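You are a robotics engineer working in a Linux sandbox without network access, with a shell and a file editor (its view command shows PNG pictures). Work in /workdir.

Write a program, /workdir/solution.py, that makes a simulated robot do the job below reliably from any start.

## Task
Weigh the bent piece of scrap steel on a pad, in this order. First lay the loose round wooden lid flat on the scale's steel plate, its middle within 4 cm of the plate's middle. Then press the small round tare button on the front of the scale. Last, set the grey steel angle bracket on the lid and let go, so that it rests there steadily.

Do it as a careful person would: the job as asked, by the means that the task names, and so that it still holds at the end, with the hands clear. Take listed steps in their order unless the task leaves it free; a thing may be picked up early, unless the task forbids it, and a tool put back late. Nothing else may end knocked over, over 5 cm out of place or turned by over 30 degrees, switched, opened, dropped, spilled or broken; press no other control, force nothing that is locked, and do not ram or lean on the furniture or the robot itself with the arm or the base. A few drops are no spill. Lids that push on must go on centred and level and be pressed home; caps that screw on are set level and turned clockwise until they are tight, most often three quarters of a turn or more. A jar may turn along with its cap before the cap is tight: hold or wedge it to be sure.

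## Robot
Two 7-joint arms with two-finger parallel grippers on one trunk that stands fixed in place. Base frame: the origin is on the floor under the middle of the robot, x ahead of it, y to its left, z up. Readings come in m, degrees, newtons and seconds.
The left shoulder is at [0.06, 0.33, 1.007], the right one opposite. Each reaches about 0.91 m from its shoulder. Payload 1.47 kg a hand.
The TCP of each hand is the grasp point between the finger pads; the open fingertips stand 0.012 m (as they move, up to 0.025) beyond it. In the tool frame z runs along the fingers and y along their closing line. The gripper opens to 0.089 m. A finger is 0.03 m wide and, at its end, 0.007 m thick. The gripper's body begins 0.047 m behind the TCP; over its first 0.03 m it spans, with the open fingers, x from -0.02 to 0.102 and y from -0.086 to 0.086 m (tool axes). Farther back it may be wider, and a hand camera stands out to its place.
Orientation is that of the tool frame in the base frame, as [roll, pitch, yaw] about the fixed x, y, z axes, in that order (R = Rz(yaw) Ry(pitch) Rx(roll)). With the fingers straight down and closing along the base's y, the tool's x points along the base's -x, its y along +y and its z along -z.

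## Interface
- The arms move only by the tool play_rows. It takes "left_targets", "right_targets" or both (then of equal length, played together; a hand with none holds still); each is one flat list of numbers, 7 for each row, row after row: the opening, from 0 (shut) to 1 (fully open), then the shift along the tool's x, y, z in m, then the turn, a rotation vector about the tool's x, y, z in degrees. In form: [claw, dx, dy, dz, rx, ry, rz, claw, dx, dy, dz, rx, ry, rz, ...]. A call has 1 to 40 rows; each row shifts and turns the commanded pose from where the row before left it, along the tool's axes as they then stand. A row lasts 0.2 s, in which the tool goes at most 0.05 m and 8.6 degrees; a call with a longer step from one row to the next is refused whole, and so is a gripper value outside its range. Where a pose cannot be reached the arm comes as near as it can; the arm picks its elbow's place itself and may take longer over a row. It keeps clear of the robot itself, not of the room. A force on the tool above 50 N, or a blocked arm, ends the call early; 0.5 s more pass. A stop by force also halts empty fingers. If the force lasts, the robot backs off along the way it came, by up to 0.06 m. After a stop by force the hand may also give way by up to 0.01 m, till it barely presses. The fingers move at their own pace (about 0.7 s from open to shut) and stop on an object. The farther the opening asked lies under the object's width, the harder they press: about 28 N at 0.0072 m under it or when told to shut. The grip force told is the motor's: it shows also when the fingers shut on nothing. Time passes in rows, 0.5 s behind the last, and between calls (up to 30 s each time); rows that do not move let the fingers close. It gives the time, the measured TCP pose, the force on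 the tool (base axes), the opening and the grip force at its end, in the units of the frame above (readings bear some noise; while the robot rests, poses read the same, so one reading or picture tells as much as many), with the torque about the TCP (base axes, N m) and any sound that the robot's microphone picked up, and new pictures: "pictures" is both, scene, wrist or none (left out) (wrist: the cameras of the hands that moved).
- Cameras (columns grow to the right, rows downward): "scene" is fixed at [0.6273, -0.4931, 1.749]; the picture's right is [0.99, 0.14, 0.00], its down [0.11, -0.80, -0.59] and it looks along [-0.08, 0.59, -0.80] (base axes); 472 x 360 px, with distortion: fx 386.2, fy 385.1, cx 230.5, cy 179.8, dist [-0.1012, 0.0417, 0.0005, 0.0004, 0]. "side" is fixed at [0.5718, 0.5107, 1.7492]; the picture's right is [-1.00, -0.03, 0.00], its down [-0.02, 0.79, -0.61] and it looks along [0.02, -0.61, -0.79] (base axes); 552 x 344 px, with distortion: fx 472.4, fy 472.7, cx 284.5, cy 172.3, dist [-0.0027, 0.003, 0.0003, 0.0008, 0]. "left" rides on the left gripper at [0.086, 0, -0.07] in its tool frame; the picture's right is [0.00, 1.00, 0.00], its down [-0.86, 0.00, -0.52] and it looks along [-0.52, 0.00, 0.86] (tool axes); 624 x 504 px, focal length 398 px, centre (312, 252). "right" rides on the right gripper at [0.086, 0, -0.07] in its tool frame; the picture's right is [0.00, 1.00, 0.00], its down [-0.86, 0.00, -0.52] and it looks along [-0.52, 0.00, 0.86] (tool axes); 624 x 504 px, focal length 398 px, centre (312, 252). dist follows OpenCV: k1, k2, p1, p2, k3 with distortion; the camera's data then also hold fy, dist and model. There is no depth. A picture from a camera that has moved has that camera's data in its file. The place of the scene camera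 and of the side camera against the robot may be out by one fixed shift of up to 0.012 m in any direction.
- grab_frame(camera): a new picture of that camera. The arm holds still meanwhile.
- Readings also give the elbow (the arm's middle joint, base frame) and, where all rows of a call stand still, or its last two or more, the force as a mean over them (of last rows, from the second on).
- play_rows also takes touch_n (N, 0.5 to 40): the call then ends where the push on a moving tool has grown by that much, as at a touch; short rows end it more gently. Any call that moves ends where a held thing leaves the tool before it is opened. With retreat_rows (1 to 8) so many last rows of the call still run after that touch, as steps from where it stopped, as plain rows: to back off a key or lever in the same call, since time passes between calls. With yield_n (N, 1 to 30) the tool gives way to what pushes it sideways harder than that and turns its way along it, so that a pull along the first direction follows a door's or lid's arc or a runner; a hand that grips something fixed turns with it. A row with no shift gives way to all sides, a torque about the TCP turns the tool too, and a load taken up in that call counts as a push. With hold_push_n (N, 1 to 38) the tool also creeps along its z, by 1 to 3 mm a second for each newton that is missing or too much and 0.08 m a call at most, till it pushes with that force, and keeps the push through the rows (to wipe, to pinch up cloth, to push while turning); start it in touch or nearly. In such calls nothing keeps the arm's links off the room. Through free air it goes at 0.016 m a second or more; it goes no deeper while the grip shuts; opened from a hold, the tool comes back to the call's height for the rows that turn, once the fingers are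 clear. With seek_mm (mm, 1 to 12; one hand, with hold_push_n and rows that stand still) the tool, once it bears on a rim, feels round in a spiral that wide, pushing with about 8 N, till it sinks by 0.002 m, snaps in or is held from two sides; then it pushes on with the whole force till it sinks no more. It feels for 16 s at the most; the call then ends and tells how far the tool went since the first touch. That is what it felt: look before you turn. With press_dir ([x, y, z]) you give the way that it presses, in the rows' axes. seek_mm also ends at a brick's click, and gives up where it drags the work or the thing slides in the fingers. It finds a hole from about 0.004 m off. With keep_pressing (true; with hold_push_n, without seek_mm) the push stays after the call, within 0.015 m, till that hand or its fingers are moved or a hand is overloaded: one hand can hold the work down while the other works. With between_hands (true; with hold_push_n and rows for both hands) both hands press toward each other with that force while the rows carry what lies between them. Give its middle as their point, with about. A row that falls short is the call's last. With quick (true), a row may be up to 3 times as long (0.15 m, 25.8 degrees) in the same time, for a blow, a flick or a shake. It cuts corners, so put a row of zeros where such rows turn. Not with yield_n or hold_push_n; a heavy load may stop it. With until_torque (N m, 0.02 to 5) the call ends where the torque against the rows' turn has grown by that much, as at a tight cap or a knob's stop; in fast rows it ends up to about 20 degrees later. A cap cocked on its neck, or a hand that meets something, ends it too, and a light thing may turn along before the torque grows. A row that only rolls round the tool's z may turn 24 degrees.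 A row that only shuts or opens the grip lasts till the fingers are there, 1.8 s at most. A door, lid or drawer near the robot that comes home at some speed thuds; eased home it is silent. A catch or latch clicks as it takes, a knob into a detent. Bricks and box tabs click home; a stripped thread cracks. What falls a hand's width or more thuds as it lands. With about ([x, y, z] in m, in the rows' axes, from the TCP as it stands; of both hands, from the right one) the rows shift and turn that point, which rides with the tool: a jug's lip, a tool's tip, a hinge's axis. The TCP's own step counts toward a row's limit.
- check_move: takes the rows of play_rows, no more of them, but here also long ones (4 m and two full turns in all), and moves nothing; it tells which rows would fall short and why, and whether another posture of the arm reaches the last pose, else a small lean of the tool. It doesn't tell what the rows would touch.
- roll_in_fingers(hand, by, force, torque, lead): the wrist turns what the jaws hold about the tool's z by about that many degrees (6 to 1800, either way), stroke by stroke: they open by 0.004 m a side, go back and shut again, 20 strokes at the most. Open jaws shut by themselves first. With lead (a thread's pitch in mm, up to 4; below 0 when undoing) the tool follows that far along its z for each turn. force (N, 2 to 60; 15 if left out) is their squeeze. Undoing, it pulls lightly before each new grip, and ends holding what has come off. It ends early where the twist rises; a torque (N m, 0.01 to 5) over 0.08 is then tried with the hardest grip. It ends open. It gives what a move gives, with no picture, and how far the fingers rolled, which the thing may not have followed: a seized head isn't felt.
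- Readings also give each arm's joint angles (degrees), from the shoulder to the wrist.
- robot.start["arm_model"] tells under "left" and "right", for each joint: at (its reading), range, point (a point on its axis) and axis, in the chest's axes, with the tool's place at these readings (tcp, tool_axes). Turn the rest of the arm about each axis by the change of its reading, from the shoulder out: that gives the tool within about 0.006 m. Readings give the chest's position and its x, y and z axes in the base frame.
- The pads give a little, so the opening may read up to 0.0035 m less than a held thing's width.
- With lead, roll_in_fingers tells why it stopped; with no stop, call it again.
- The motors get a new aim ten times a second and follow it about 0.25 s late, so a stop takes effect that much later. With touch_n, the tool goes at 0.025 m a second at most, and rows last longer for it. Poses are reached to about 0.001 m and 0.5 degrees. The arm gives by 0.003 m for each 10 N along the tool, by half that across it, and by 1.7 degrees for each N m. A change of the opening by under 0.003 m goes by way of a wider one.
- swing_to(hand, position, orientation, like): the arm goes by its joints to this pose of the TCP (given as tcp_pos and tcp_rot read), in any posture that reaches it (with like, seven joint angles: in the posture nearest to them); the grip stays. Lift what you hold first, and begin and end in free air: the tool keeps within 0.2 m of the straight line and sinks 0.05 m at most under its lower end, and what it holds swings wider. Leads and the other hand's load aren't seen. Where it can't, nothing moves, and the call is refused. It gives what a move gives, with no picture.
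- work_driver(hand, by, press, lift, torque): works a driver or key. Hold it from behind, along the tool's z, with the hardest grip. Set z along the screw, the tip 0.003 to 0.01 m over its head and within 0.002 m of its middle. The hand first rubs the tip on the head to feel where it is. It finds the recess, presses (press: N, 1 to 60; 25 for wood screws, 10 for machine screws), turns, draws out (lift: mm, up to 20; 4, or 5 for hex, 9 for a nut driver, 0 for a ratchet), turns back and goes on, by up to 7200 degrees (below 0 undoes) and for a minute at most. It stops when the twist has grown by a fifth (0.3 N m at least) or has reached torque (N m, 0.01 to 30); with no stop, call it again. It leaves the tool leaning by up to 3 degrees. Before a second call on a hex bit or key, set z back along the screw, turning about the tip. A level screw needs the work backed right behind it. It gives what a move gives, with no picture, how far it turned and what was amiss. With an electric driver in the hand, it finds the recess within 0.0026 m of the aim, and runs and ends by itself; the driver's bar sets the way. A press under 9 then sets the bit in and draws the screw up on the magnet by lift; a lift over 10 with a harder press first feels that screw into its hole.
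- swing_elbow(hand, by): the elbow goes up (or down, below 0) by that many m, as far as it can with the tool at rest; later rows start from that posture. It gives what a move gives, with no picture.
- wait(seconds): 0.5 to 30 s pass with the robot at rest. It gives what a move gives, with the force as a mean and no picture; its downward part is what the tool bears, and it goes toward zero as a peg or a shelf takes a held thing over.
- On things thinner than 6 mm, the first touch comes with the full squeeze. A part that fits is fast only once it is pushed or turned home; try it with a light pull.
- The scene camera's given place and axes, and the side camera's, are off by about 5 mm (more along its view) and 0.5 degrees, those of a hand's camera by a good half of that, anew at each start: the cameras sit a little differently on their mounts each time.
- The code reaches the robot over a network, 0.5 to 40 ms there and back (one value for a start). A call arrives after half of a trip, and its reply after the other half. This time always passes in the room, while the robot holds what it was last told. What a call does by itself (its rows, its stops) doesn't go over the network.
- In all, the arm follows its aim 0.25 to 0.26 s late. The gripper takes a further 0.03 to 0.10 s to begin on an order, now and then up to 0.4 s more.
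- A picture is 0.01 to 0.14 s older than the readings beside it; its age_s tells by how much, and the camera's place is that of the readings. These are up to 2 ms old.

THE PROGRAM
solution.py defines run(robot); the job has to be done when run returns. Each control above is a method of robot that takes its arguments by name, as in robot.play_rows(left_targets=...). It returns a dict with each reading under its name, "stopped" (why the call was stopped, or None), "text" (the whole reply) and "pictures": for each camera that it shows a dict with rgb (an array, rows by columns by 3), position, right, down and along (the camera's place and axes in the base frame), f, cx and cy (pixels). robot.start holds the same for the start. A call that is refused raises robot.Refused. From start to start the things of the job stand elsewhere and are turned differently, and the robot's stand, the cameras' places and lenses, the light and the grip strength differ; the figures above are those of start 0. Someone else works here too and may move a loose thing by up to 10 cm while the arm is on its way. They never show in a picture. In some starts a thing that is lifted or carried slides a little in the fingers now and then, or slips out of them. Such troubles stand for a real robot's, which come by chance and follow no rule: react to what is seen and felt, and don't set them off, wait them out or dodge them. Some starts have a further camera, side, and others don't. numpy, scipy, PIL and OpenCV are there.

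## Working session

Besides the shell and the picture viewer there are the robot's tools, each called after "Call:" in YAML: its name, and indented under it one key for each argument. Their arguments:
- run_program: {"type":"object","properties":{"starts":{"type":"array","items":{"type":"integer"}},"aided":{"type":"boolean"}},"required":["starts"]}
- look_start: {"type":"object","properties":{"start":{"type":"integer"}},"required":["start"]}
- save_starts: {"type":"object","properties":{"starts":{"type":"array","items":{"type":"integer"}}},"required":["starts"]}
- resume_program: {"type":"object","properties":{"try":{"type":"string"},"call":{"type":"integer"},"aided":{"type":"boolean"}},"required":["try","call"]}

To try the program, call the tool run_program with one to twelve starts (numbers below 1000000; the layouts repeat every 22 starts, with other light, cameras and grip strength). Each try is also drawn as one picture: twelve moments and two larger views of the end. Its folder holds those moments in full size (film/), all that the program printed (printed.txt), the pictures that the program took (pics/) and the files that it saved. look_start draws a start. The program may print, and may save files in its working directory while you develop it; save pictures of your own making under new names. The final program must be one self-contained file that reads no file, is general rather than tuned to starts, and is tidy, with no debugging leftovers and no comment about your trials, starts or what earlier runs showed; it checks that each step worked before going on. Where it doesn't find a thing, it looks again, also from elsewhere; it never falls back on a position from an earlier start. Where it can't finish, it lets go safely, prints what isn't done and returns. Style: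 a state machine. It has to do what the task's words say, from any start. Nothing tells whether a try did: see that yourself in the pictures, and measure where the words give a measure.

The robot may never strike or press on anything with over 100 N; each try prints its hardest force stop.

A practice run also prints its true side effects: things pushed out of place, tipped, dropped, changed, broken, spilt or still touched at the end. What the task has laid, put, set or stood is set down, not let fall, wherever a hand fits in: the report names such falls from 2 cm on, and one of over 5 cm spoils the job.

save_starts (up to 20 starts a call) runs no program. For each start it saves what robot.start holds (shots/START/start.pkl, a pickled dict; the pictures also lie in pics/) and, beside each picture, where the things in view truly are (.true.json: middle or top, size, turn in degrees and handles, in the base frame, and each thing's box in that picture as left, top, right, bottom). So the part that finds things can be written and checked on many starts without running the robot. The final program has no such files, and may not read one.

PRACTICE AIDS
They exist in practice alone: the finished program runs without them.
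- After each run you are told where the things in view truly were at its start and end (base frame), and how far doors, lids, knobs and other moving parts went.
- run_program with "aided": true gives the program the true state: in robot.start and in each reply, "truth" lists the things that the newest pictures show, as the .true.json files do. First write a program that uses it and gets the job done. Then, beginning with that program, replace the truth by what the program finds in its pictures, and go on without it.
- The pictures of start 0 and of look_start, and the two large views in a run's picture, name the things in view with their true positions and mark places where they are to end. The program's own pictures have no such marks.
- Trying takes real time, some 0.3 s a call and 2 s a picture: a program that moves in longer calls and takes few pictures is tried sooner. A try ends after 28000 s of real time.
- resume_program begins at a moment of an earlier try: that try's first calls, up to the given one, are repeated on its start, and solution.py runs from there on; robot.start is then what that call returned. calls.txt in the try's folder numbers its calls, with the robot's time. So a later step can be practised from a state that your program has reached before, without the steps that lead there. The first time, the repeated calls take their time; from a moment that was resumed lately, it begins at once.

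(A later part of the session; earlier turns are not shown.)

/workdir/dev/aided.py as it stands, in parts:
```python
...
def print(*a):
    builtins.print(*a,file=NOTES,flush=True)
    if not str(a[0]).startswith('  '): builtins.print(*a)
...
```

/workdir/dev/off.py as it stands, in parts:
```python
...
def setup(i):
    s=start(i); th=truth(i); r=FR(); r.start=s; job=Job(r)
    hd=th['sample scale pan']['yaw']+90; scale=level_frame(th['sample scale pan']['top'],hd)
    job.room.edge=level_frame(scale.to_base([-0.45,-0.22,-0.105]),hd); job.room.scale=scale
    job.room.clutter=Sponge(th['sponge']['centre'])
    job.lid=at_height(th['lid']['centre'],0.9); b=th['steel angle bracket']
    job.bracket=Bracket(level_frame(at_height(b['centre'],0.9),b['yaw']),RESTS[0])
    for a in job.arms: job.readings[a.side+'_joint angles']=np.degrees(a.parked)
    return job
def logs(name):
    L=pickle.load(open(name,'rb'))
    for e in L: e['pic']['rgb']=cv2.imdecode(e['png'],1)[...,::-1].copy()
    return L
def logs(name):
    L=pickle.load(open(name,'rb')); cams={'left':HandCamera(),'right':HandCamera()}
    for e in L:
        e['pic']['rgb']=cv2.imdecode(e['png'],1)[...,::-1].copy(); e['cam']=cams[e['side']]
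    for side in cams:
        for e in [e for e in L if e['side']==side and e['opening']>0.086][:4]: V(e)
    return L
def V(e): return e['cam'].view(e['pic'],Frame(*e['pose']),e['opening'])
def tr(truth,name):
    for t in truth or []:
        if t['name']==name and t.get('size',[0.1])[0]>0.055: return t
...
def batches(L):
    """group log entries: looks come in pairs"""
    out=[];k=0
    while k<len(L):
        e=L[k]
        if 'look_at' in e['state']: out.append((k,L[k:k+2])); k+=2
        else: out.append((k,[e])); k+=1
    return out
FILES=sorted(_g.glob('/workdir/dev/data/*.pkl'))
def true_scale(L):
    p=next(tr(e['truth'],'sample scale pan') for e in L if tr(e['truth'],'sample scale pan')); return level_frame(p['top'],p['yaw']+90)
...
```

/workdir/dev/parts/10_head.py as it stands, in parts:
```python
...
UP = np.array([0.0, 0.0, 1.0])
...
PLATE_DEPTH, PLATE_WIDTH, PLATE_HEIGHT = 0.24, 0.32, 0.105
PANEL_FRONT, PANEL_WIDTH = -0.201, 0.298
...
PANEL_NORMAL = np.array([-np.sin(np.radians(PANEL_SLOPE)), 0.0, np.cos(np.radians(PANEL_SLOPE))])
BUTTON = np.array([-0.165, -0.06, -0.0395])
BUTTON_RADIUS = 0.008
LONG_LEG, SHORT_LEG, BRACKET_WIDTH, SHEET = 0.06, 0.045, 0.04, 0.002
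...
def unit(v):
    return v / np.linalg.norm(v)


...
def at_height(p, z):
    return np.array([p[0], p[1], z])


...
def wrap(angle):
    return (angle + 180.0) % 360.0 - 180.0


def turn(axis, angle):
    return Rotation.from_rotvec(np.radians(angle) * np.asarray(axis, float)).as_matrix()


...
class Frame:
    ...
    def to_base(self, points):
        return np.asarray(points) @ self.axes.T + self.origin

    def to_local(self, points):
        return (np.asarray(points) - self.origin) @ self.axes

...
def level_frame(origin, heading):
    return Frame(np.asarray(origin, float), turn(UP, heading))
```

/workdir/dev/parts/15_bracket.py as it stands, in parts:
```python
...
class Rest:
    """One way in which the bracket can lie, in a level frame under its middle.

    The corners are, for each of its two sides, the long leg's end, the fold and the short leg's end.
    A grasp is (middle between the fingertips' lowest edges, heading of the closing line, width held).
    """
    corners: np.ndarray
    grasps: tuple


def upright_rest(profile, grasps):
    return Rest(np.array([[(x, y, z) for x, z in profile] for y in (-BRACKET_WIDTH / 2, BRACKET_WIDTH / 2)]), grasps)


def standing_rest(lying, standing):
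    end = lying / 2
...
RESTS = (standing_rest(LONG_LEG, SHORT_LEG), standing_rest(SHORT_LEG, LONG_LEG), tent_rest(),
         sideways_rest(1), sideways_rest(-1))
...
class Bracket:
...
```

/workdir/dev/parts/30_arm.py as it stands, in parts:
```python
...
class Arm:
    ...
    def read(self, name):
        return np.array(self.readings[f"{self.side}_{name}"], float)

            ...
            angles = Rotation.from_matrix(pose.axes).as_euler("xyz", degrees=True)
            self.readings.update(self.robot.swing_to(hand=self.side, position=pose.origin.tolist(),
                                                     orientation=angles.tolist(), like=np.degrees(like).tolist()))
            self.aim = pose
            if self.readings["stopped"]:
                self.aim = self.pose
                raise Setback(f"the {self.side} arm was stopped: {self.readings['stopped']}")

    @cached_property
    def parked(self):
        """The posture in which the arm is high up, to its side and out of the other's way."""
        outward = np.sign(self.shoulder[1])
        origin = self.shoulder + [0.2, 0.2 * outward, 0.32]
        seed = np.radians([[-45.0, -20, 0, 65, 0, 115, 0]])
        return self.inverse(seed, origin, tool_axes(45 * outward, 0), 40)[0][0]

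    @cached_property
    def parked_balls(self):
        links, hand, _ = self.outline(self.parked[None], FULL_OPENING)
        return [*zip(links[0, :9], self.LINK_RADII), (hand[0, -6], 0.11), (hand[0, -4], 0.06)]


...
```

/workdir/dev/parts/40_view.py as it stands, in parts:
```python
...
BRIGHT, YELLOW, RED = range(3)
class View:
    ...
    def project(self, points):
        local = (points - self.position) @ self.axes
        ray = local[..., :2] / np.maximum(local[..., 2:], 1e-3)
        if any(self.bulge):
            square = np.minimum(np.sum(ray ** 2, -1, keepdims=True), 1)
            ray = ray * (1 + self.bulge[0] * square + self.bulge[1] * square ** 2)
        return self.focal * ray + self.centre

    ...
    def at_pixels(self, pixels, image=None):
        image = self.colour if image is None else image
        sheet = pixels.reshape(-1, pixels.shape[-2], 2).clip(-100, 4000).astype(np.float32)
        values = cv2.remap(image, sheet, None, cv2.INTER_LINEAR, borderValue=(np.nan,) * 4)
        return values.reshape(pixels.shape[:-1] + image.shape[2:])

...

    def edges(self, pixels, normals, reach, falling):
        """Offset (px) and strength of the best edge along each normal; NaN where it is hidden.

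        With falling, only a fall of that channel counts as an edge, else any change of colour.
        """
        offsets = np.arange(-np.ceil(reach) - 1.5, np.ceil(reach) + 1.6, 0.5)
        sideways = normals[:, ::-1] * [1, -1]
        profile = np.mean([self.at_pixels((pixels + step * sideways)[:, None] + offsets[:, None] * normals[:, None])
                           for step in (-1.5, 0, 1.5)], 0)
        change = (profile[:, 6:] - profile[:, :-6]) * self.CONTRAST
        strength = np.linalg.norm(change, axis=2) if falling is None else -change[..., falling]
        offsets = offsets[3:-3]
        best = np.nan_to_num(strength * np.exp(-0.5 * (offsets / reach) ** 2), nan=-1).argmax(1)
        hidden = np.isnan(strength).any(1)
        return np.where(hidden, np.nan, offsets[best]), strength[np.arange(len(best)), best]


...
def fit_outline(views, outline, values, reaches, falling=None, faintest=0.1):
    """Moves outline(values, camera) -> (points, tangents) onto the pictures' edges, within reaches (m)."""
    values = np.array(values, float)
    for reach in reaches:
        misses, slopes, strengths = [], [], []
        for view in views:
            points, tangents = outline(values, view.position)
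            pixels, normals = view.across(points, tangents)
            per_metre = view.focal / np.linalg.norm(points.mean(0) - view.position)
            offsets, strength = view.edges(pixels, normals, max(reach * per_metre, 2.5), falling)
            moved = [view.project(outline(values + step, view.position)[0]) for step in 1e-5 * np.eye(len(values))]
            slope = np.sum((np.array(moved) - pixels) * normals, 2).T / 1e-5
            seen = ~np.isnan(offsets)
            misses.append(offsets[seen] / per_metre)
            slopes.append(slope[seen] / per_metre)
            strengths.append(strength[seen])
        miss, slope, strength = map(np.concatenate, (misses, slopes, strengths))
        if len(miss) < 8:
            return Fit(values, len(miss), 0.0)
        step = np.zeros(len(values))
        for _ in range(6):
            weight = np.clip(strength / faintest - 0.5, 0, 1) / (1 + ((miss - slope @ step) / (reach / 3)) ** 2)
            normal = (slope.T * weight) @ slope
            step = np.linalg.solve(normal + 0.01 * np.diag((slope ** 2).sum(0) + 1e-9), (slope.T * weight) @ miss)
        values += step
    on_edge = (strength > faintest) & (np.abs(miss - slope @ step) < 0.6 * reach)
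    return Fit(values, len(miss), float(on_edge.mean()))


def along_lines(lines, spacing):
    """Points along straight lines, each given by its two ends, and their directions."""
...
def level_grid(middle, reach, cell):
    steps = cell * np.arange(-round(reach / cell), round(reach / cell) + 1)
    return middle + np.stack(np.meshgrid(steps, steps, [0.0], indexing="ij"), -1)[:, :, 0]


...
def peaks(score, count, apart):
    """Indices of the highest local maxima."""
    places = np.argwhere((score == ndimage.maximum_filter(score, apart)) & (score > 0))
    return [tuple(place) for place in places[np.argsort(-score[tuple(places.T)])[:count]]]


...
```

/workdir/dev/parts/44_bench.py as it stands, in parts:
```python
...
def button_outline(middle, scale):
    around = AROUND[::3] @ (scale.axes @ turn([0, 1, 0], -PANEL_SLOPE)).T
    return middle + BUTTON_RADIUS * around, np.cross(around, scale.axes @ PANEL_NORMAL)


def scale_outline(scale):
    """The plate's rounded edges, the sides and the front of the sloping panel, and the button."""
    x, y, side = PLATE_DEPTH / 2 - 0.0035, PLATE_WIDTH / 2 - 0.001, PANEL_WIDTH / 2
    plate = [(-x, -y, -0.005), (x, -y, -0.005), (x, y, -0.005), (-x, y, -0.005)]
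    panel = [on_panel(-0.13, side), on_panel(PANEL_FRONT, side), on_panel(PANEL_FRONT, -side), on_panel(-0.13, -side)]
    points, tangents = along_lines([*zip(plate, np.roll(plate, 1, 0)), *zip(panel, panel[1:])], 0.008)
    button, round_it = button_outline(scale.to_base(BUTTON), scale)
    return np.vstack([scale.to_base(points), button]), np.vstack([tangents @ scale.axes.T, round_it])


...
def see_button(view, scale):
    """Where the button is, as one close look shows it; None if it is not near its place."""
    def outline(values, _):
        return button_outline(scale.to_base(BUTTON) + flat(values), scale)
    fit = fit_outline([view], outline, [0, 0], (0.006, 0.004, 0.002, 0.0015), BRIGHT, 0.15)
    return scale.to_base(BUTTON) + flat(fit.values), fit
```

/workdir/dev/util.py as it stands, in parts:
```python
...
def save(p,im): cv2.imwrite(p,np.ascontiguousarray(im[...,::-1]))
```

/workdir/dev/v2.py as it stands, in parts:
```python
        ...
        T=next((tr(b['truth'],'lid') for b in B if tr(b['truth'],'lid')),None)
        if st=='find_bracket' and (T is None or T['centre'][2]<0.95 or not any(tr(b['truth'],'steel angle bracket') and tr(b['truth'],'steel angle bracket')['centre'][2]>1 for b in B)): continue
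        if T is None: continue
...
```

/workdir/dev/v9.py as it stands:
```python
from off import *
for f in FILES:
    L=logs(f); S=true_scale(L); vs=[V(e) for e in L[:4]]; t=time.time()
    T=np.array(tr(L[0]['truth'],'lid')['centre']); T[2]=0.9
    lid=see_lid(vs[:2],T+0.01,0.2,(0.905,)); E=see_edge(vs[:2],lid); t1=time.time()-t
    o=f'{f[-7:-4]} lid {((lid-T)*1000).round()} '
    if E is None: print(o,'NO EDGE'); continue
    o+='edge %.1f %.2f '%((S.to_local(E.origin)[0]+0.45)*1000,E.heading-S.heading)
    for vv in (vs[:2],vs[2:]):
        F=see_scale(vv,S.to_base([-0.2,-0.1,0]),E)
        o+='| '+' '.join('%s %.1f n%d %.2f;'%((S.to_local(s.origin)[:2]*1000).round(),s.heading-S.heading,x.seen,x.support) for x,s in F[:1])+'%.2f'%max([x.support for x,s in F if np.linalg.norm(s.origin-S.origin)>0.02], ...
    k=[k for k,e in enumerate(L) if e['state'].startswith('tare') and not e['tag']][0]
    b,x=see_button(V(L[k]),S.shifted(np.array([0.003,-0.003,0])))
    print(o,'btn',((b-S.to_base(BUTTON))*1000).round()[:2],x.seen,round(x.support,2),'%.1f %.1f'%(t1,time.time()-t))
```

```bash
cd /workdir/dev; sed -i "s/^    k=\[k for k,e in enumerate(L) if e\['state'\].startswith('tare') and not e\['tag'\]\]\[0\]/    k=[k for k,e in enumerate(L) if e['state'].startswith('tare') and not e['tag']]\n    if not k: print(o); continue\n    k=k[0]/" v9.py; python3 v9.py
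```

```text
rt2 lid [ 0. -0.  0.] edge 1.3 -0.04 | [ 4. -2.] -0.3 n140 0.95;0.00| [3. 0.] -0.0 n308 0.94;0.00 btn [ 2. -1.] 24 0.58 0.4 1.9
110 lid [1. 0. 0.] edge 1.9 0.22 | [2. 1.] 0.2 n142 0.91;0.00| [ 1. -0.] 0.0 n308 0.95;0.00
111 lid [-0.  2.  1.] edge 0.8 0.24 | [-0.  5.] 1.2 n147 0.90;0.00| [3. 3.] 0.5 n305 0.97;0.00 btn [ 3. -0.] 24 0.5 0.2 1.4
112 lid [1. 0. 1.] edge 1.1 -0.00 | [2. 3.] 0.8 n163 0.91;0.00| [3. 2.] 0.2 n309 0.96;0.00 btn [ 2. -1.] 24 0.54 0.2 1.4
113 lid [ 1.  0. -0.] edge 2.0 0.04 | [3. 1.] 0.3 n184 0.79;0.00| [3. 3.] 0.2 n299 0.95;0.00 btn [1. 1.] 24 0.58 0.2 1.3
114 lid [-1. -0.  1.] edge 0.2 -0.02 | [-0.  3.] 1.1 n149 0.93;0.00| [3. 1.] 0.1 n303 0.96;0.00
115 lid [ 1. -0.  1.] edge 2.3 0.05 | [2. 4.] 1.4 n145 0.87;0.00| [2. 2.] 0.0 n302 0.95;0.00
116 lid [ 0. -1.  1.] edge 1.2 0.09 | [1. 3.] 1.3 n150 0.91;0.00| [3. 1.] 0.4 n310 0.95;0.00 btn [ 3. -1.] 24 0.5 0.2 1.5
117 lid [-0.  0.  1.] edge 0.5 -0.09 | [2. 1.] 0.5 n135 1.00;0.00| [2. 0.] -0.4 n308 0.95;0.00 btn [ 2. -0.] 24 0.62 0.2 1.4
118 lid [-0.  1. -0.] edge 0.6 -0.05 | [1. 3.] 1.0 n148 0.91;0.00| [3. 2.] 0.2 n304 0.97;0.00
119 lid [4. 0. 1.] edge 4.7 0.36 | [2. 6.] 1.5 n150 0.83;0.00| [3. 2.] 0.0 n304 0.97;0.00
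120 lid [ 0.  0. -0.] edge 0.9 0.20 | [0. 4.] 1.3 n148 0.89;0.00| [5. 0.] -0.0 n305 0.94;0.00
121 lid [ 1. -1. -0.] edge 1.6 -0.02 | [3. 0.] 0.3 n169 0.79;0.00| [3. 1.] -0.1 n310 0.96;0.00 btn [3. 0.] 24 0.58 0.2 1.4
122 lid [ 2. -1.  1.] edge 0.9 0.07 | [1. 0.] 0.7 n133 0.92;0.00| [ 4. -0.] -0.1 n305 0.92;0.00 btn [1. 2.] 24 0.62 0.2 1.3
123 lid [ 2. -3.  0.] edge 2.4 -0.17 | [ 4. -1.] 0.4 n139 1.00;0.00| [ 4. -2.] -0.3 n302 0.92;0.00 btn [ 2. -1.] 24 0.71 0.2 1.4
124 lid [ 0. -1. -0.] edge 0.7 -0.05 | [0. 3.] 1.4 n146 0.89;0.00| [ 2. -0.] -0.3 n301 0.91;0.00 btn [ 2. -1.] 24 0.62 0.2 1.4
125 lid [-0.  0.  0.] edge 0.3 0.18 | [1. 3.] 1.0 n153 0.90;0.00| [3. 2.] 0.3 n302 0.97;0.00 btn [ 2. -1.] 24 0.58 0.2 1.9
126 lid [-1.  1.  0.] edge -1.0 0.02 | [-1.  3.] 0.9 n147 0.93;0.00| [1. 3.] 0.3 n301 0.98;0.00 btn [3. 1.] 24 0.54 0.2 1.5
127 lid [1. 2. 0.] edge 1.1 0.13 | [2. 4.] 1.0 n141 0.91;0.00| [4. 2.] 0.0 n303 0.95;0.00 btn [ 3. -0.] 24 0.67 0.2 1.9
128 lid [2. 2. 1.] edge 3.0 -0.14 | [4. 3.] 0.8 n138 0.89;0.00| [5. 1.] -0.1 n299 0.97;0.00 btn [3. 0.] 24 0.62 0.2 1.4
129 lid [0. 3. 0.] edge 0.5 0.12 | [1. 6.] 1.1 n151 0.92;0.00| [4. 4.] 0.2 n301 0.95;0.00 btn [2. 0.] 24 0.67 0.2 1.4
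130 lid [0. 1. 1.] edge 1.1 0.08 | [1. 4.] 1.1 n152 0.89;0.00| [3. 3.] 0.3 n305 0.98;0.00 btn [2. 0.] 24 0.75 0.2 1.4
131 lid [4. 1. 1.] edge 4.6 -0.09 | [4. 5.] 1.3 n146 0.87;0.00| [ 1. -2.] -0.8 n307 0.95;0.00 btn [ 1. -0.] 24 0.75 0.2 2.2
141 lid [1. 0. 0.] edge 1.8 -0.01 | [ 2. -0.] 0.1 n140 0.92;0.00| [2. 0.] -0.1 n300 0.96;0.00 btn [2. 0.] 24 0.62 0.2 1.8
```

```bash
cd /workdir/dev; python3 - <<'EOF'
s=open('parts/40_view.py').read()
s=s.replace("sheet = pixels.reshape(-1, pixels.shape[-2], 2).clip(-100, 4000).astype(np.float32)","sheet = np.fmin(pixels.reshape(-1, pixels.shape[-2], 2), 4000).clip(-100).astype(np.float32)")
s=s.replace("np.linalg.norm(points.mean(0) - view.position)","np.linalg.norm(np.nanmean(points, 0) - view.position)")
s=s.replace("seen = ~np.isnan(offsets)\n","seen = ~np.isnan(offsets + slope.sum(1))\n")
s=s.replace('''    def edges(self, pixels''','''    @cached_property
    def grain(self):
        """Near each pixel, the direction across the edges as cosine and sine of twice its angle; 0 if plain."""
        down, right = (np.nan_to_num(slope) * self.CONTRAST for slope in np.gradient(self.colour, axis=(0, 1)))
        tensor = np.dstack([np.sum(part, 2) for part in (right ** 2 - down ** 2, 2 * right * down, right ** 2 + down ** 2)])
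        tensor = cv2.GaussianBlur(tensor, (0, 0), 2.5)
        return tensor[..., :2] / (tensor[..., 2:] + 0.02 ** 2)

    def edges(self, pixels''')
open('parts/40_view.py','w').write(s)
s=open('parts/44_bench.py').read()
s=s.replace("""    x, y, side = PLATE_DEPTH / 2 - 0.0035, PLATE_WIDTH / 2 - 0.001, PANEL_WIDTH / 2
    plate = [(-x, -y, -0.005), (x, -y, -0.005), (x, y, -0.005), (-x, y, -0.005)]
""","""    x, y, side = PLATE_DEPTH / 2 - 0.005, PLATE_WIDTH / 2 - 0.001, PANEL_WIDTH / 2
    plate = [(0.002 - x, -y, -0.005), (x, -y, -0.005), (x, y, -0.005), (0.002 - x, y, -0.005)]
""")
s=s.replace("return middle + BUTTON_RADIUS * around, np.cross(around, scale.axes @ PANEL_NORMAL)","normal = scale.axes @ PANEL_NORMAL\n    return middle - 0.002 * normal + BUTTON_RADIUS * around, np.cross(around, normal)").replace("(0.006, 0.004, 0.002, 0.0015), BRIGHT","(0.006, 0.004, 0.002), BRIGHT")
open('parts/44_bench.py','w').write(s)
s=open('parts/10_head.py').read()
s=s.replace("BUTTON_RADIUS = 0.008","BUTTON_RADIUS = 0.0085")
open('parts/10_head.py','w').write(s)
EOF
cat > parts/46_steel.py <<'EOF'


# --------------------------------------------------------------------------- seeing the bracket

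EDGE_STARTS, EDGE_ENDS = [0, 1, 2, 0, 1, 3, 4], [3, 4, 5, 1, 2, 4, 5]


def bracket_outline(bracket, camera):
    """Points on the bracket's seven edges; NaN for those that one of its legs hides."""
    points, tangents = bracket.rest.outline
    corners, camera = bracket.rest.corners, bracket.frame.to_local(camera)
    hidden = np.zeros(len(points), bool)
    for end in (0, 2):
        leg, width = corners[0, end] - corners[0, 1], corners[1, 1] - corners[0, 1]
        to_leg = np.linalg.inv([leg, width, unit(np.cross(leg, width))])
        start, stop = (points - corners[0, 1]) @ to_leg, (camera - corners[0, 1]) @ to_leg
        through = start + (stop - start) * start[:, 2:] / (start[:, 2:] - stop[2])
        hidden |= (start[:, 2] * np.sign(stop[2]) < -1e-4) & (np.abs(through[:, :2] - 0.5) < 0.55).all(1)
    return np.where(hidden[:, None], np.nan, bracket.frame.to_base(points)), tangents @ bracket.frame.axes.T


def bracket_candidates(views, places):
    """Ways in which the bracket may lie at these places, by how well edges run along its outline."""
    shares = np.linspace(0.1, 0.9, 5, dtype=np.float32)[:, None]
    found = []
    for rest, heading in product(RESTS, range(0, 360, 12)):
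        corners = (places[:, None] + rest.corners.reshape(6, 3) @ turn(UP, heading).T).astype(np.float32)
        score = 0
        for view in views:
            pixels = view.project(corners).astype(np.float32)
            starts, lines = pixels[:, EDGE_STARTS], pixels[:, EDGE_ENDS] - pixels[:, EDGE_STARTS]
            samples = starts[:, :, None] + shares * lines[:, :, None]
            grain = np.nan_to_num(view.at_pixels(samples.reshape(len(places), -1, 2), view.grain))
            cosine, sine = grain.reshape(samples.shape).mean(2).T
            right, down = lines.T
            length = np.hypot(right, down) + 1e-6
            score = score + np.sum((cosine * (down ** 2 - right ** 2) - sine * 2 * right * down) / length - 0.3 * length, 0)
        found.append((score.max(), Bracket(level_frame(places[score.argmax()], heading), rest)))
    return sorted(found, key=lambda entry: -entry[0])[:10]


def fit_bracket(views, guess, reaches=(0.007, 0.004, 0.003, 0.002)):
    def placed(values):
        return Bracket(level_frame(at_height(values, guess.frame.origin[2]), values[2]), guess.rest)
    fit = fit_outline(views, lambda values, camera: bracket_outline(placed(values), camera),
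                      [*guess.frame.origin[:2], guess.frame.heading], reaches)
    return fit, placed(fit.values)
EOF
python3 - <<'EOF'
s=open('/workdir/dev/parts/15_bracket.py').read()
s=s.replace('''    grasps: tuple

''','''    grasps: tuple

    @cached_property
    def outline(self):
        corners = self.corners.reshape(6, 3)
        return along_lines(list(zip(corners[EDGE_STARTS], corners[EDGE_ENDS])), 0.004)

''',1)
open('/workdir/dev/parts/15_bracket.py','w').write(s)
EOF
cat > w1.py <<'EOF'
from off import *
import sys
def desc(b,T): return 'r%d %s %.0f'%(RESTS.index(b.rest),((b.frame.origin-T['c'])*1000).round()[:2],wrap(b.frame.heading-T['yaw']))
for f in FILES[int(sys.argv[1])::2]:
    L=logs(f); S=true_scale(L)
    for k,B in batches(L):
        st=B[0]['state'].split('/')[0]
        if not(st=='find_bracket' or (st=='survey' and k==2)): continue
        T=next((tr(b['truth'],'steel angle bracket') for b in B if tr(b['truth'],'steel angle bracket')),None)
        if T is None: continue
        T['c']=np.array(T['centre'])-0.0225*UP; z=0.9 if T['c'][2]<0.95 else 1.03
        vs=[V(b) for b in B]; t=time.time()
        g=level_grid(at_height(T['c']+[0.013,-0.022,0],z),0.15 if z<1 else 0.05,0.005).reshape(-1,3)
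        C=bracket_candidates(vs,g); t1=time.time()-t
        F=[(sc,)+fit_bracket(vs,b) for sc,b in C]
        ok=[b.rest is RESTS[0] and np.linalg.norm(b.frame.origin-T['c'])<0.008 and abs(wrap(b.frame.heading-T['yaw']))<8 for _,_,b in F]
        key=lambda x:x[1].seen*(x[1].support-0.6)
        G=max([x for x,o in zip(F,ok) if o],key=key,default=None); W=max([x for x,o in zip(F,ok) if not o],key=key,default=None)
        print(f[-7:-4],k,'' if G and (not W or key(G)>key(W)) else '!!!',ok.index(True) if G else -1,*['| %s s%.0f n%d %.2f'%(desc(x[2],T),x[0],x[1].seen,x[1].support) if x else '| none' for x in(G,W)],'%.1f %.1f'%(t1,time.time()-t))
EOF
(python3 w1.py 0 > o1.txt &  python3 w1.py 1 > o2.txt; wait); cat o1.txt o2.txt
```

```text
rt2 2  9 | r0 [1. 2.] -0 s98 n103 0.83 | r4 [93. 66.] -156 s109 n121 0.64 3.8 3.9
rt2 22  7 | r0 [1. 1.] -0 s223 n160 0.94 | r4 [4. 0.] -1 s202 n162 0.70 3.7 3.9
rt2 30  0 | r0 [3. 0.] -0 s287 n159 0.87 | r0 [ 1. -1.] -180 s215 n164 0.73 0.6 0.8
111 2  1 | r0 [0. 2.] -1 s161 n138 0.85 | r3 [ -46. -130.] 141 s135 n129 0.64 3.3 3.4
111 21  0 | r0 [1. 2.] 2 s238 n164 0.91 | r1 [-3. -3.] 0 s134 n164 0.75 3.5 3.6
111 29  0 | r0 [1. 1.] 0 s270 n160 0.97 | r0 [1. 0.] -180 s178 n164 0.76 0.5 0.7
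113 2 !!! -1 | none | r4 [143. -26.] -17 s194 n160 0.57 3.7 3.9
113 21  3 | r0 [1. 1.] -0 s198 n160 0.91 | r4 [ 0. -2.] 0 s179 n162 0.73 3.8 4.0
113 29  0 | r0 [2. 0.] 1 s287 n162 0.98 | r0 [1. 0.] -179 s237 n160 0.74 0.6 0.8
115 2  2 | r0 [-0.  1.] -0 s135 n157 0.86 | r3 [ -27. -138.] 18 s112 n124 0.64 3.5 3.6
117 2  3 | r0 [0. 1.] 1 s113 n134 0.90 | r4 [ 48. -95.] -98 s116 n126 0.66 4.2 4.4
117 21  0 | r0 [1. 2.] -0 s183 n162 0.91 | r0 [1. 2.] -179 s173 n163 0.72 4.3 4.5
117 29  0 | r0 [1. 1.] 0 s279 n160 0.93 | r0 [1. 1.] -180 s211 n162 0.72 0.7 0.9
119 2  0 | r0 [2. 1.] -0 s168 n164 0.85 | r4 [-69. -72.] 3 s143 n136 0.65 3.8 4.1
121 2  1 | r0 [1. 2.] -0 s126 n139 0.80 | r1 [2. 2.] -0 s86 n134 0.63 4.2 4.4
121 21  0 | r0 [2. 1.] 1 s236 n164 0.91 | r1 [-4. -1.] 0 s157 n164 0.77 3.9 4.1
121 29  0 | r0 [ 2. -0.] -0 s314 n164 0.90 | r1 [2. 6.] -0 s127 n164 0.71 0.6 0.8
123 2  5 | r0 [ 4. -2.] -0 s135 n125 0.91 | r4 [ 77. -87.] -120 s141 n132 0.67 4.2 4.4
123 21  2 | r0 [ 3. -0.] -0 s296 n163 0.90 | r4 [ 56. -80.] -29 s340 n158 0.82 3.7 3.9
123 29  0 | r0 [ 3. -1.] -0 s335 n162 0.98 | r1 [ 0. -8.] -0 s133 n162 0.81 0.7 0.8
125 2 !!! -1 | none | r3 [  65. -116.] 90 s159 n158 0.65 4.0 4.2
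125 21  4 | r0 [1. 0.] 1 s267 n164 0.90 | r4 [ 44. -79.] -1 s352 n159 0.82 4.0 4.2
125 29  0 | r0 [1. 1.] 0 s187 n162 0.99 | r1 [-2. -6.] -0 s122 n161 0.76 0.7 0.9
127 2 !!! -1 | none | r3 [  29. -166.] 17 s158 n154 0.62 4.0 4.3
127 21  0 | r0 [1. 1.] -1 s244 n160 0.99 | r4 [33. 82.] 13 s135 n159 0.76 5.2 5.4
127 29  0 | r0 [1. 0.] 0 s170 n160 0.98 | r0 [ 1. -1.] -180 s186 n164 0.77 0.6 0.8
129 2  0 | r0 [0. 1.] 0 s185 n164 0.90 | r4 [ -43. -110.] -1 s164 n138 0.61 3.6 3.8
129 21  0 | r0 [ 0. -0.] 0 s249 n160 0.94 | r4 [ -38. -110.] 6 s219 n112 0.90 3.7 3.9
129 29  0 | r0 [ 1. -2.] 0 s133 n162 0.97 | r0 [ 1. -1.] -179 s220 n162 0.69 0.6 0.8
131 2  3 | r0 [-3.  1.] 1 s113 n122 0.88 | r4 [ 56. -81.] 145 s96 n112 0.61 3.5 3.7
131 21  6 | r0 [-2. -0.] -1 s211 n163 0.87 | r4 [ 40. -80.] -130 s230 n159 0.77 4.0 4.2
131 29  0 | r0 [-2. -2.] -1 s206 n164 0.90 | r3 [6. 9.] -91 s150 n164 0.75 0.5 0.7
110 2  0 | r0 [-1. -2.] 0 s159 n158 0.82 | r3 [  -3. -130.] -110 s123 n111 0.57 3.7 3.8
112 2  0 | r0 [0. 1.] -0 s167 n149 0.92 | r4 [87. 64.] -153 s121 n132 0.64 3.6 3.8
112 21  5 | r0 [-0. -1.] 0 s225 n160 0.93 | r4 [ 3. -1.] -1 s220 n162 0.69 3.6 3.8
112 29  0 | r0 [ 1. -0.] 0 s223 n159 0.94 | r0 [-0. -1.] -180 s214 n164 0.76 0.6 0.7
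114 2  3 | r0 [ 1. -0.] 0 s90 n115 0.88 | r2 [146. -10.] 174 s61 n135 0.40 3.5 3.7
116 2  5 | r0 [-0. -1.] -0 s155 n158 0.84 | r4 [-47. -88.] 59 s183 n154 0.58 3.3 3.5
116 21  0 | r0 [-2. -2.] 0 s304 n164 0.91 | r1 [4. 3.] 0 s180 n164 0.79 3.5 3.7
116 29  0 | r0 [ 1. -1.] 0 s257 n162 0.93 | r0 [ 1. -1.] -179 s160 n162 0.67 0.5 0.7
118 2  1 | r0 [2. 1.] 0 s173 n164 0.84 | r1 [-2.  2.] 3 s152 n160 0.69 3.4 3.5
120 2  5 | r0 [ 3. -2.] -1 s121 n158 0.89 | r4 [ -46. -136.] 117 s150 n136 0.70 3.6 3.8
122 2  6 | r0 [ 3. -0.] -1 s125 n140 0.84 | r4 [ 110. -107.] 93 s136 n128 0.64 4.1 4.3
122 21  5 | r0 [1. 1.] -1 s197 n164 0.85 | r4 [ 110. -104.] 91 s203 n126 0.80 3.8 4.0
122 29  0 | r0 [2. 1.] -0 s258 n160 0.98 | r4 [4. 2.] -0 s207 n162 0.79 0.6 0.8
124 2  4 | r0 [-1. -1.] 0 s156 n159 0.84 | r3 [ -82. -117.] 28 s165 n143 0.58 4.9 5.2
124 21  0 | r0 [-0.  0.] -2 s203 n164 0.97 | r1 [ 5. -2.] 0 s151 n164 0.77 4.0 4.2
124 29  0 | r0 [-1. -1.] 0 s144 n164 0.88 | r1 [6. 2.] 0 s155 n164 0.76 0.5 0.7
126 2  0 | r0 [-1.  2.] -1 s206 n164 0.79 | r0 [-2.  2.] 180 s138 n164 0.70 4.0 4.2
126 21  0 | r0 [2. 2.] 0 s281 n164 0.90 | r1 [-4. -2.] 0 s161 n164 0.79 4.2 4.4
126 29  0 | r0 [1. 0.] 1 s282 n162 0.97 | r1 [-1. -6.] -0 s125 n161 0.80 0.6 0.8
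128 2  0 | r0 [4. 1.] -1 s167 n150 0.97 | r3 [ -29. -177.] 60 s157 n151 0.68 3.6 3.8
128 21  0 | r0 [1. 2.] -1 s208 n160 0.97 | r3 [78. 69.] -127 s165 n156 0.78 3.7 3.9
128 29  0 | r0 [2. 1.] -0 s184 n160 0.99 | r0 [ 2. -0.] 179 s186 n164 0.74 0.7 1.0
130 2  0 | r0 [ 0. -1.] 0 s130 n164 0.91 | r1 [1. 7.] 0 s127 n164 0.76 4.6 4.9
130 21  0 | r0 [ 0. -0.] 0 s124 n162 0.89 | r3 [51. 61.] 99 s163 n158 0.66 5.4 5.6
130 29  0 | r0 [ 0. -1.] 0 s136 n162 0.97 | r0 [ 1. -0.] -179 s229 n162 0.70 0.7 0.9
141 2  0 | r0 [ 0. -2.] -0 s166 n163 0.85 | r4 [-70. -73.] 4 s156 n140 0.64 3.9 4.1
141 21  1 | r0 [ 1. -1.] 0 s231 n160 0.92 | r4 [-2. -1.] 0 s210 n162 0.72 3.8 4.0
141 29  0 | r0 [ 1. -2.] -0 s167 n162 0.94 | r0 [ 1. -2.] -180 s220 n162 0.70 0.6 0.8
```

```bash
cd /workdir/dev; cat > w2.py <<'EOF'
from off import *
ims=[]; rows=[]
for f in FILES:
    L=logs(f); S=true_scale(L)
    for k,e in enumerate(L):
        st=e['state'].split('/')[0]
        if e['tag'] or st not in('find_bracket','survey','pick_bracket'): continue
        T=tr(e['truth'],'steel angle bracket')
        if T is None: continue
        c=np.array(T['centre'])-0.0225*UP; v=V(e); F=level_frame(c,T['yaw']); u=v.project(c+0.015*UP)
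        if not(50<u[0]<574 and 50<u[1]<454): continue
        g=np.array([(x,y) for x in np.linspace(0.2,0.8,5) for y in np.linspace(-0.014,0.014,5)])
        base=np.nanmedian(v.at(F.to_base(np.column_stack([-0.03+0.04*g[:,0],g[:,1],0*g[:,0]]))[None])[0],0)
        up=np.nanmedian(v.at(F.to_base(np.column_stack([0.03+0*g[:,0],g[:,1],0.045*g[:,0]]))[None])[0],0)
        bench=np.nanmedian(v.at(S.to_base(level_grid(np.array([-0.33,-0.02,-0.105]),0.11,0.01)).reshape(1,-1,3))[0],0)
        if c[2]<0.95: rows.append([*(base-bench),*(up-bench)])
        if st!='survey':
            r=int(0.06*v.focal/np.linalg.norm(v.position-c)); im=cv2.getRectSubPix(e['pic']['rgb'],(2*r,2*r),tuple(u.tolist())); ims.append(cv2.resize(im,(124,124),interpolation=cv2.INTER_CUBIC))
rows=np.array(rows); print(len(rows)); print(np.nanpercentile(rows,[0,2,10,50,90,98,100],axis=0).round(2))
while len(ims)%15: ims.append(ims[0]*0)
save('m.png',np.vstack([np.hstack(ims[k:k+15]) for k in range(0,len(ims),15)]))
EOF
python3 w2.py 2>&1 | grep -v -i warn
```

```text
  base=np.nanmedian(v.at(F.to_base(np.column_stack([-0.03+0.04*g[:,0],g[:,1],0*g[:,0]]))[None])[0],0)
  up=np.nanmedian(v.at(F.to_base(np.column_stack([0.03+0*g[:,0],g[:,1],0.045*g[:,0]]))[None])[0],0)
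128
[[-0.9  -0.23 -0.09 -1.68 -0.15 -0.06]
 [-0.75 -0.19 -0.07 -1.63 -0.15 -0.05]
 [-0.6  -0.17 -0.05 -1.4  -0.11 -0.03]
 [-0.32 -0.14 -0.04 -0.98 -0.02  0.01]
 [-0.12 -0.12 -0.03 -0.37  0.12  0.07]
 [ 0.17 -0.1  -0.01 -0.03  0.16  0.1 ]
 [ 0.48 -0.07  0.02  0.18  0.18  0.12]]
```

View /workdir/dev/m.png

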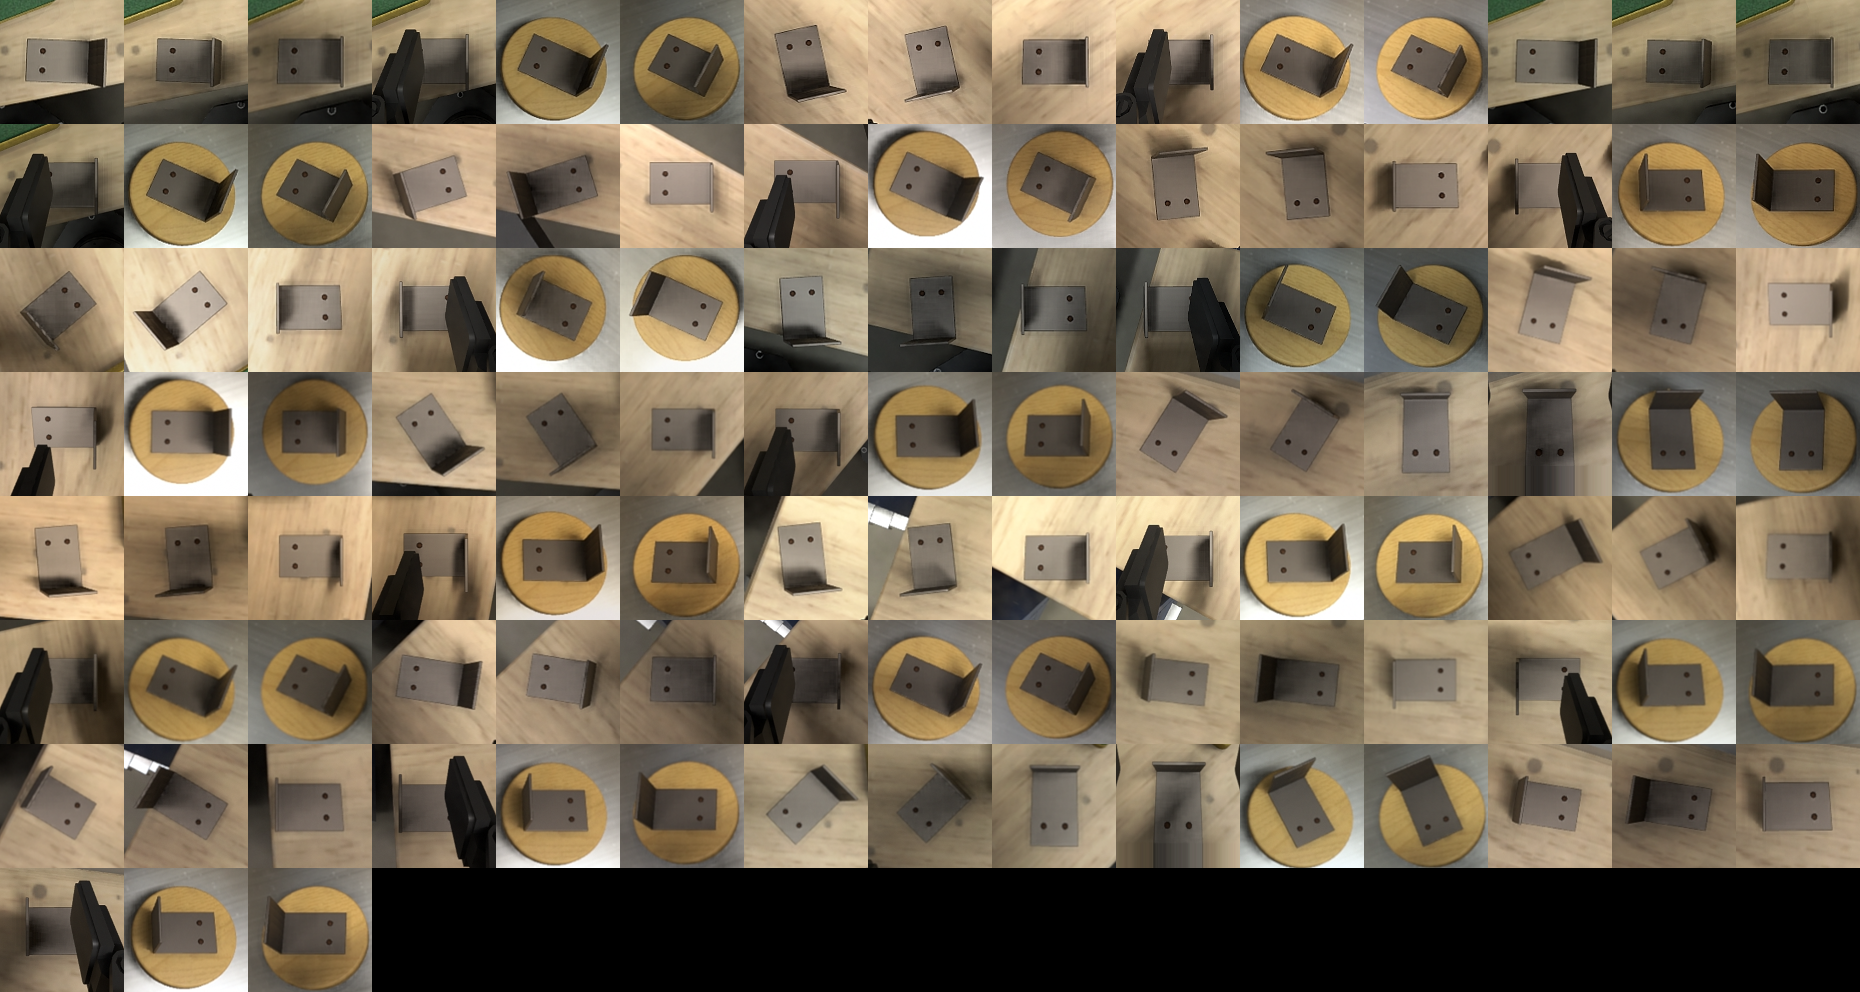

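```bash
cd /workdir/dev; cat > w3.py <<'EOF'
from off import *
acc=[]
for f in FILES:
    L=logs(f)
    for k,e in enumerate(L):
        st=e['state'].split('/')[0]
        if e['tag'] or st not in('find_bracket','pick_bracket'): continue
        T=tr(e['truth'],'steel angle bracket')
        if T is None: continue
        c=np.array(T['centre'])-0.0225*UP; v=V(e)
        x,b=fit_bracket([v],Bracket(level_frame(c,T['yaw']),RESTS[0]),(0.003,0.002))
        m=v.at(b.frame.to_base(level_grid(np.array([0,0,0.002]),0.04,0.0005)))[...,0]; acc.append(m-np.nanmean(m[30:70,70:90]))
m=np.nanmedian(acc,0); d=ndimage.gaussian_filter(m,3)-ndimage.gaussian_filter(m,10)
for p in peaks(-d,4,15): print((np.array(p)-80)*0.5,d[p],m[p])
print(m[30:64:2,100].round(2)); print(m[14:28,80].round(2),m[60,34:46].round(2),m[60,114:126].round(2))
EOF
python3 w3.py 2>&1 | grep -v -i warn
```

```text
  m=v.at(b.frame.to_base(level_grid(np.array([0,0,0.002]),0.04,0.0005)))[...,0]; acc.append(m-np.nanmean(m[30:70,70:90]))
[-14.5  -9. ] -0.44352466 -0.84603167
[-14.5   9. ] -0.44303554 -0.8137593
[29.5 16. ] -0.2305317 -0.5999851
[ 30. -16.] -0.22184616 -0.5886221
[ 0.    0.01  0.01  0.    0.   -0.   -0.01 -0.08 -0.34 -0.61 -0.77 -0.77 -0.64 -0.28 -0.06 -0.01  0.01]
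[ 0.27  0.27  0.26  0.25  0.24  0.19  0.15  0.09  0.05  0.01 -0.   -0.    0.    0.  ] [ 0.26  0.25  0.25  0.23  0.2   0.15  0.09  0.04  0.01 -0.   -0.   -0.  ] [ 0.01  0.    0.01 -0.    0.01  0.02  0.07  0.14  0.21  0.25  0.26  0.27]
```

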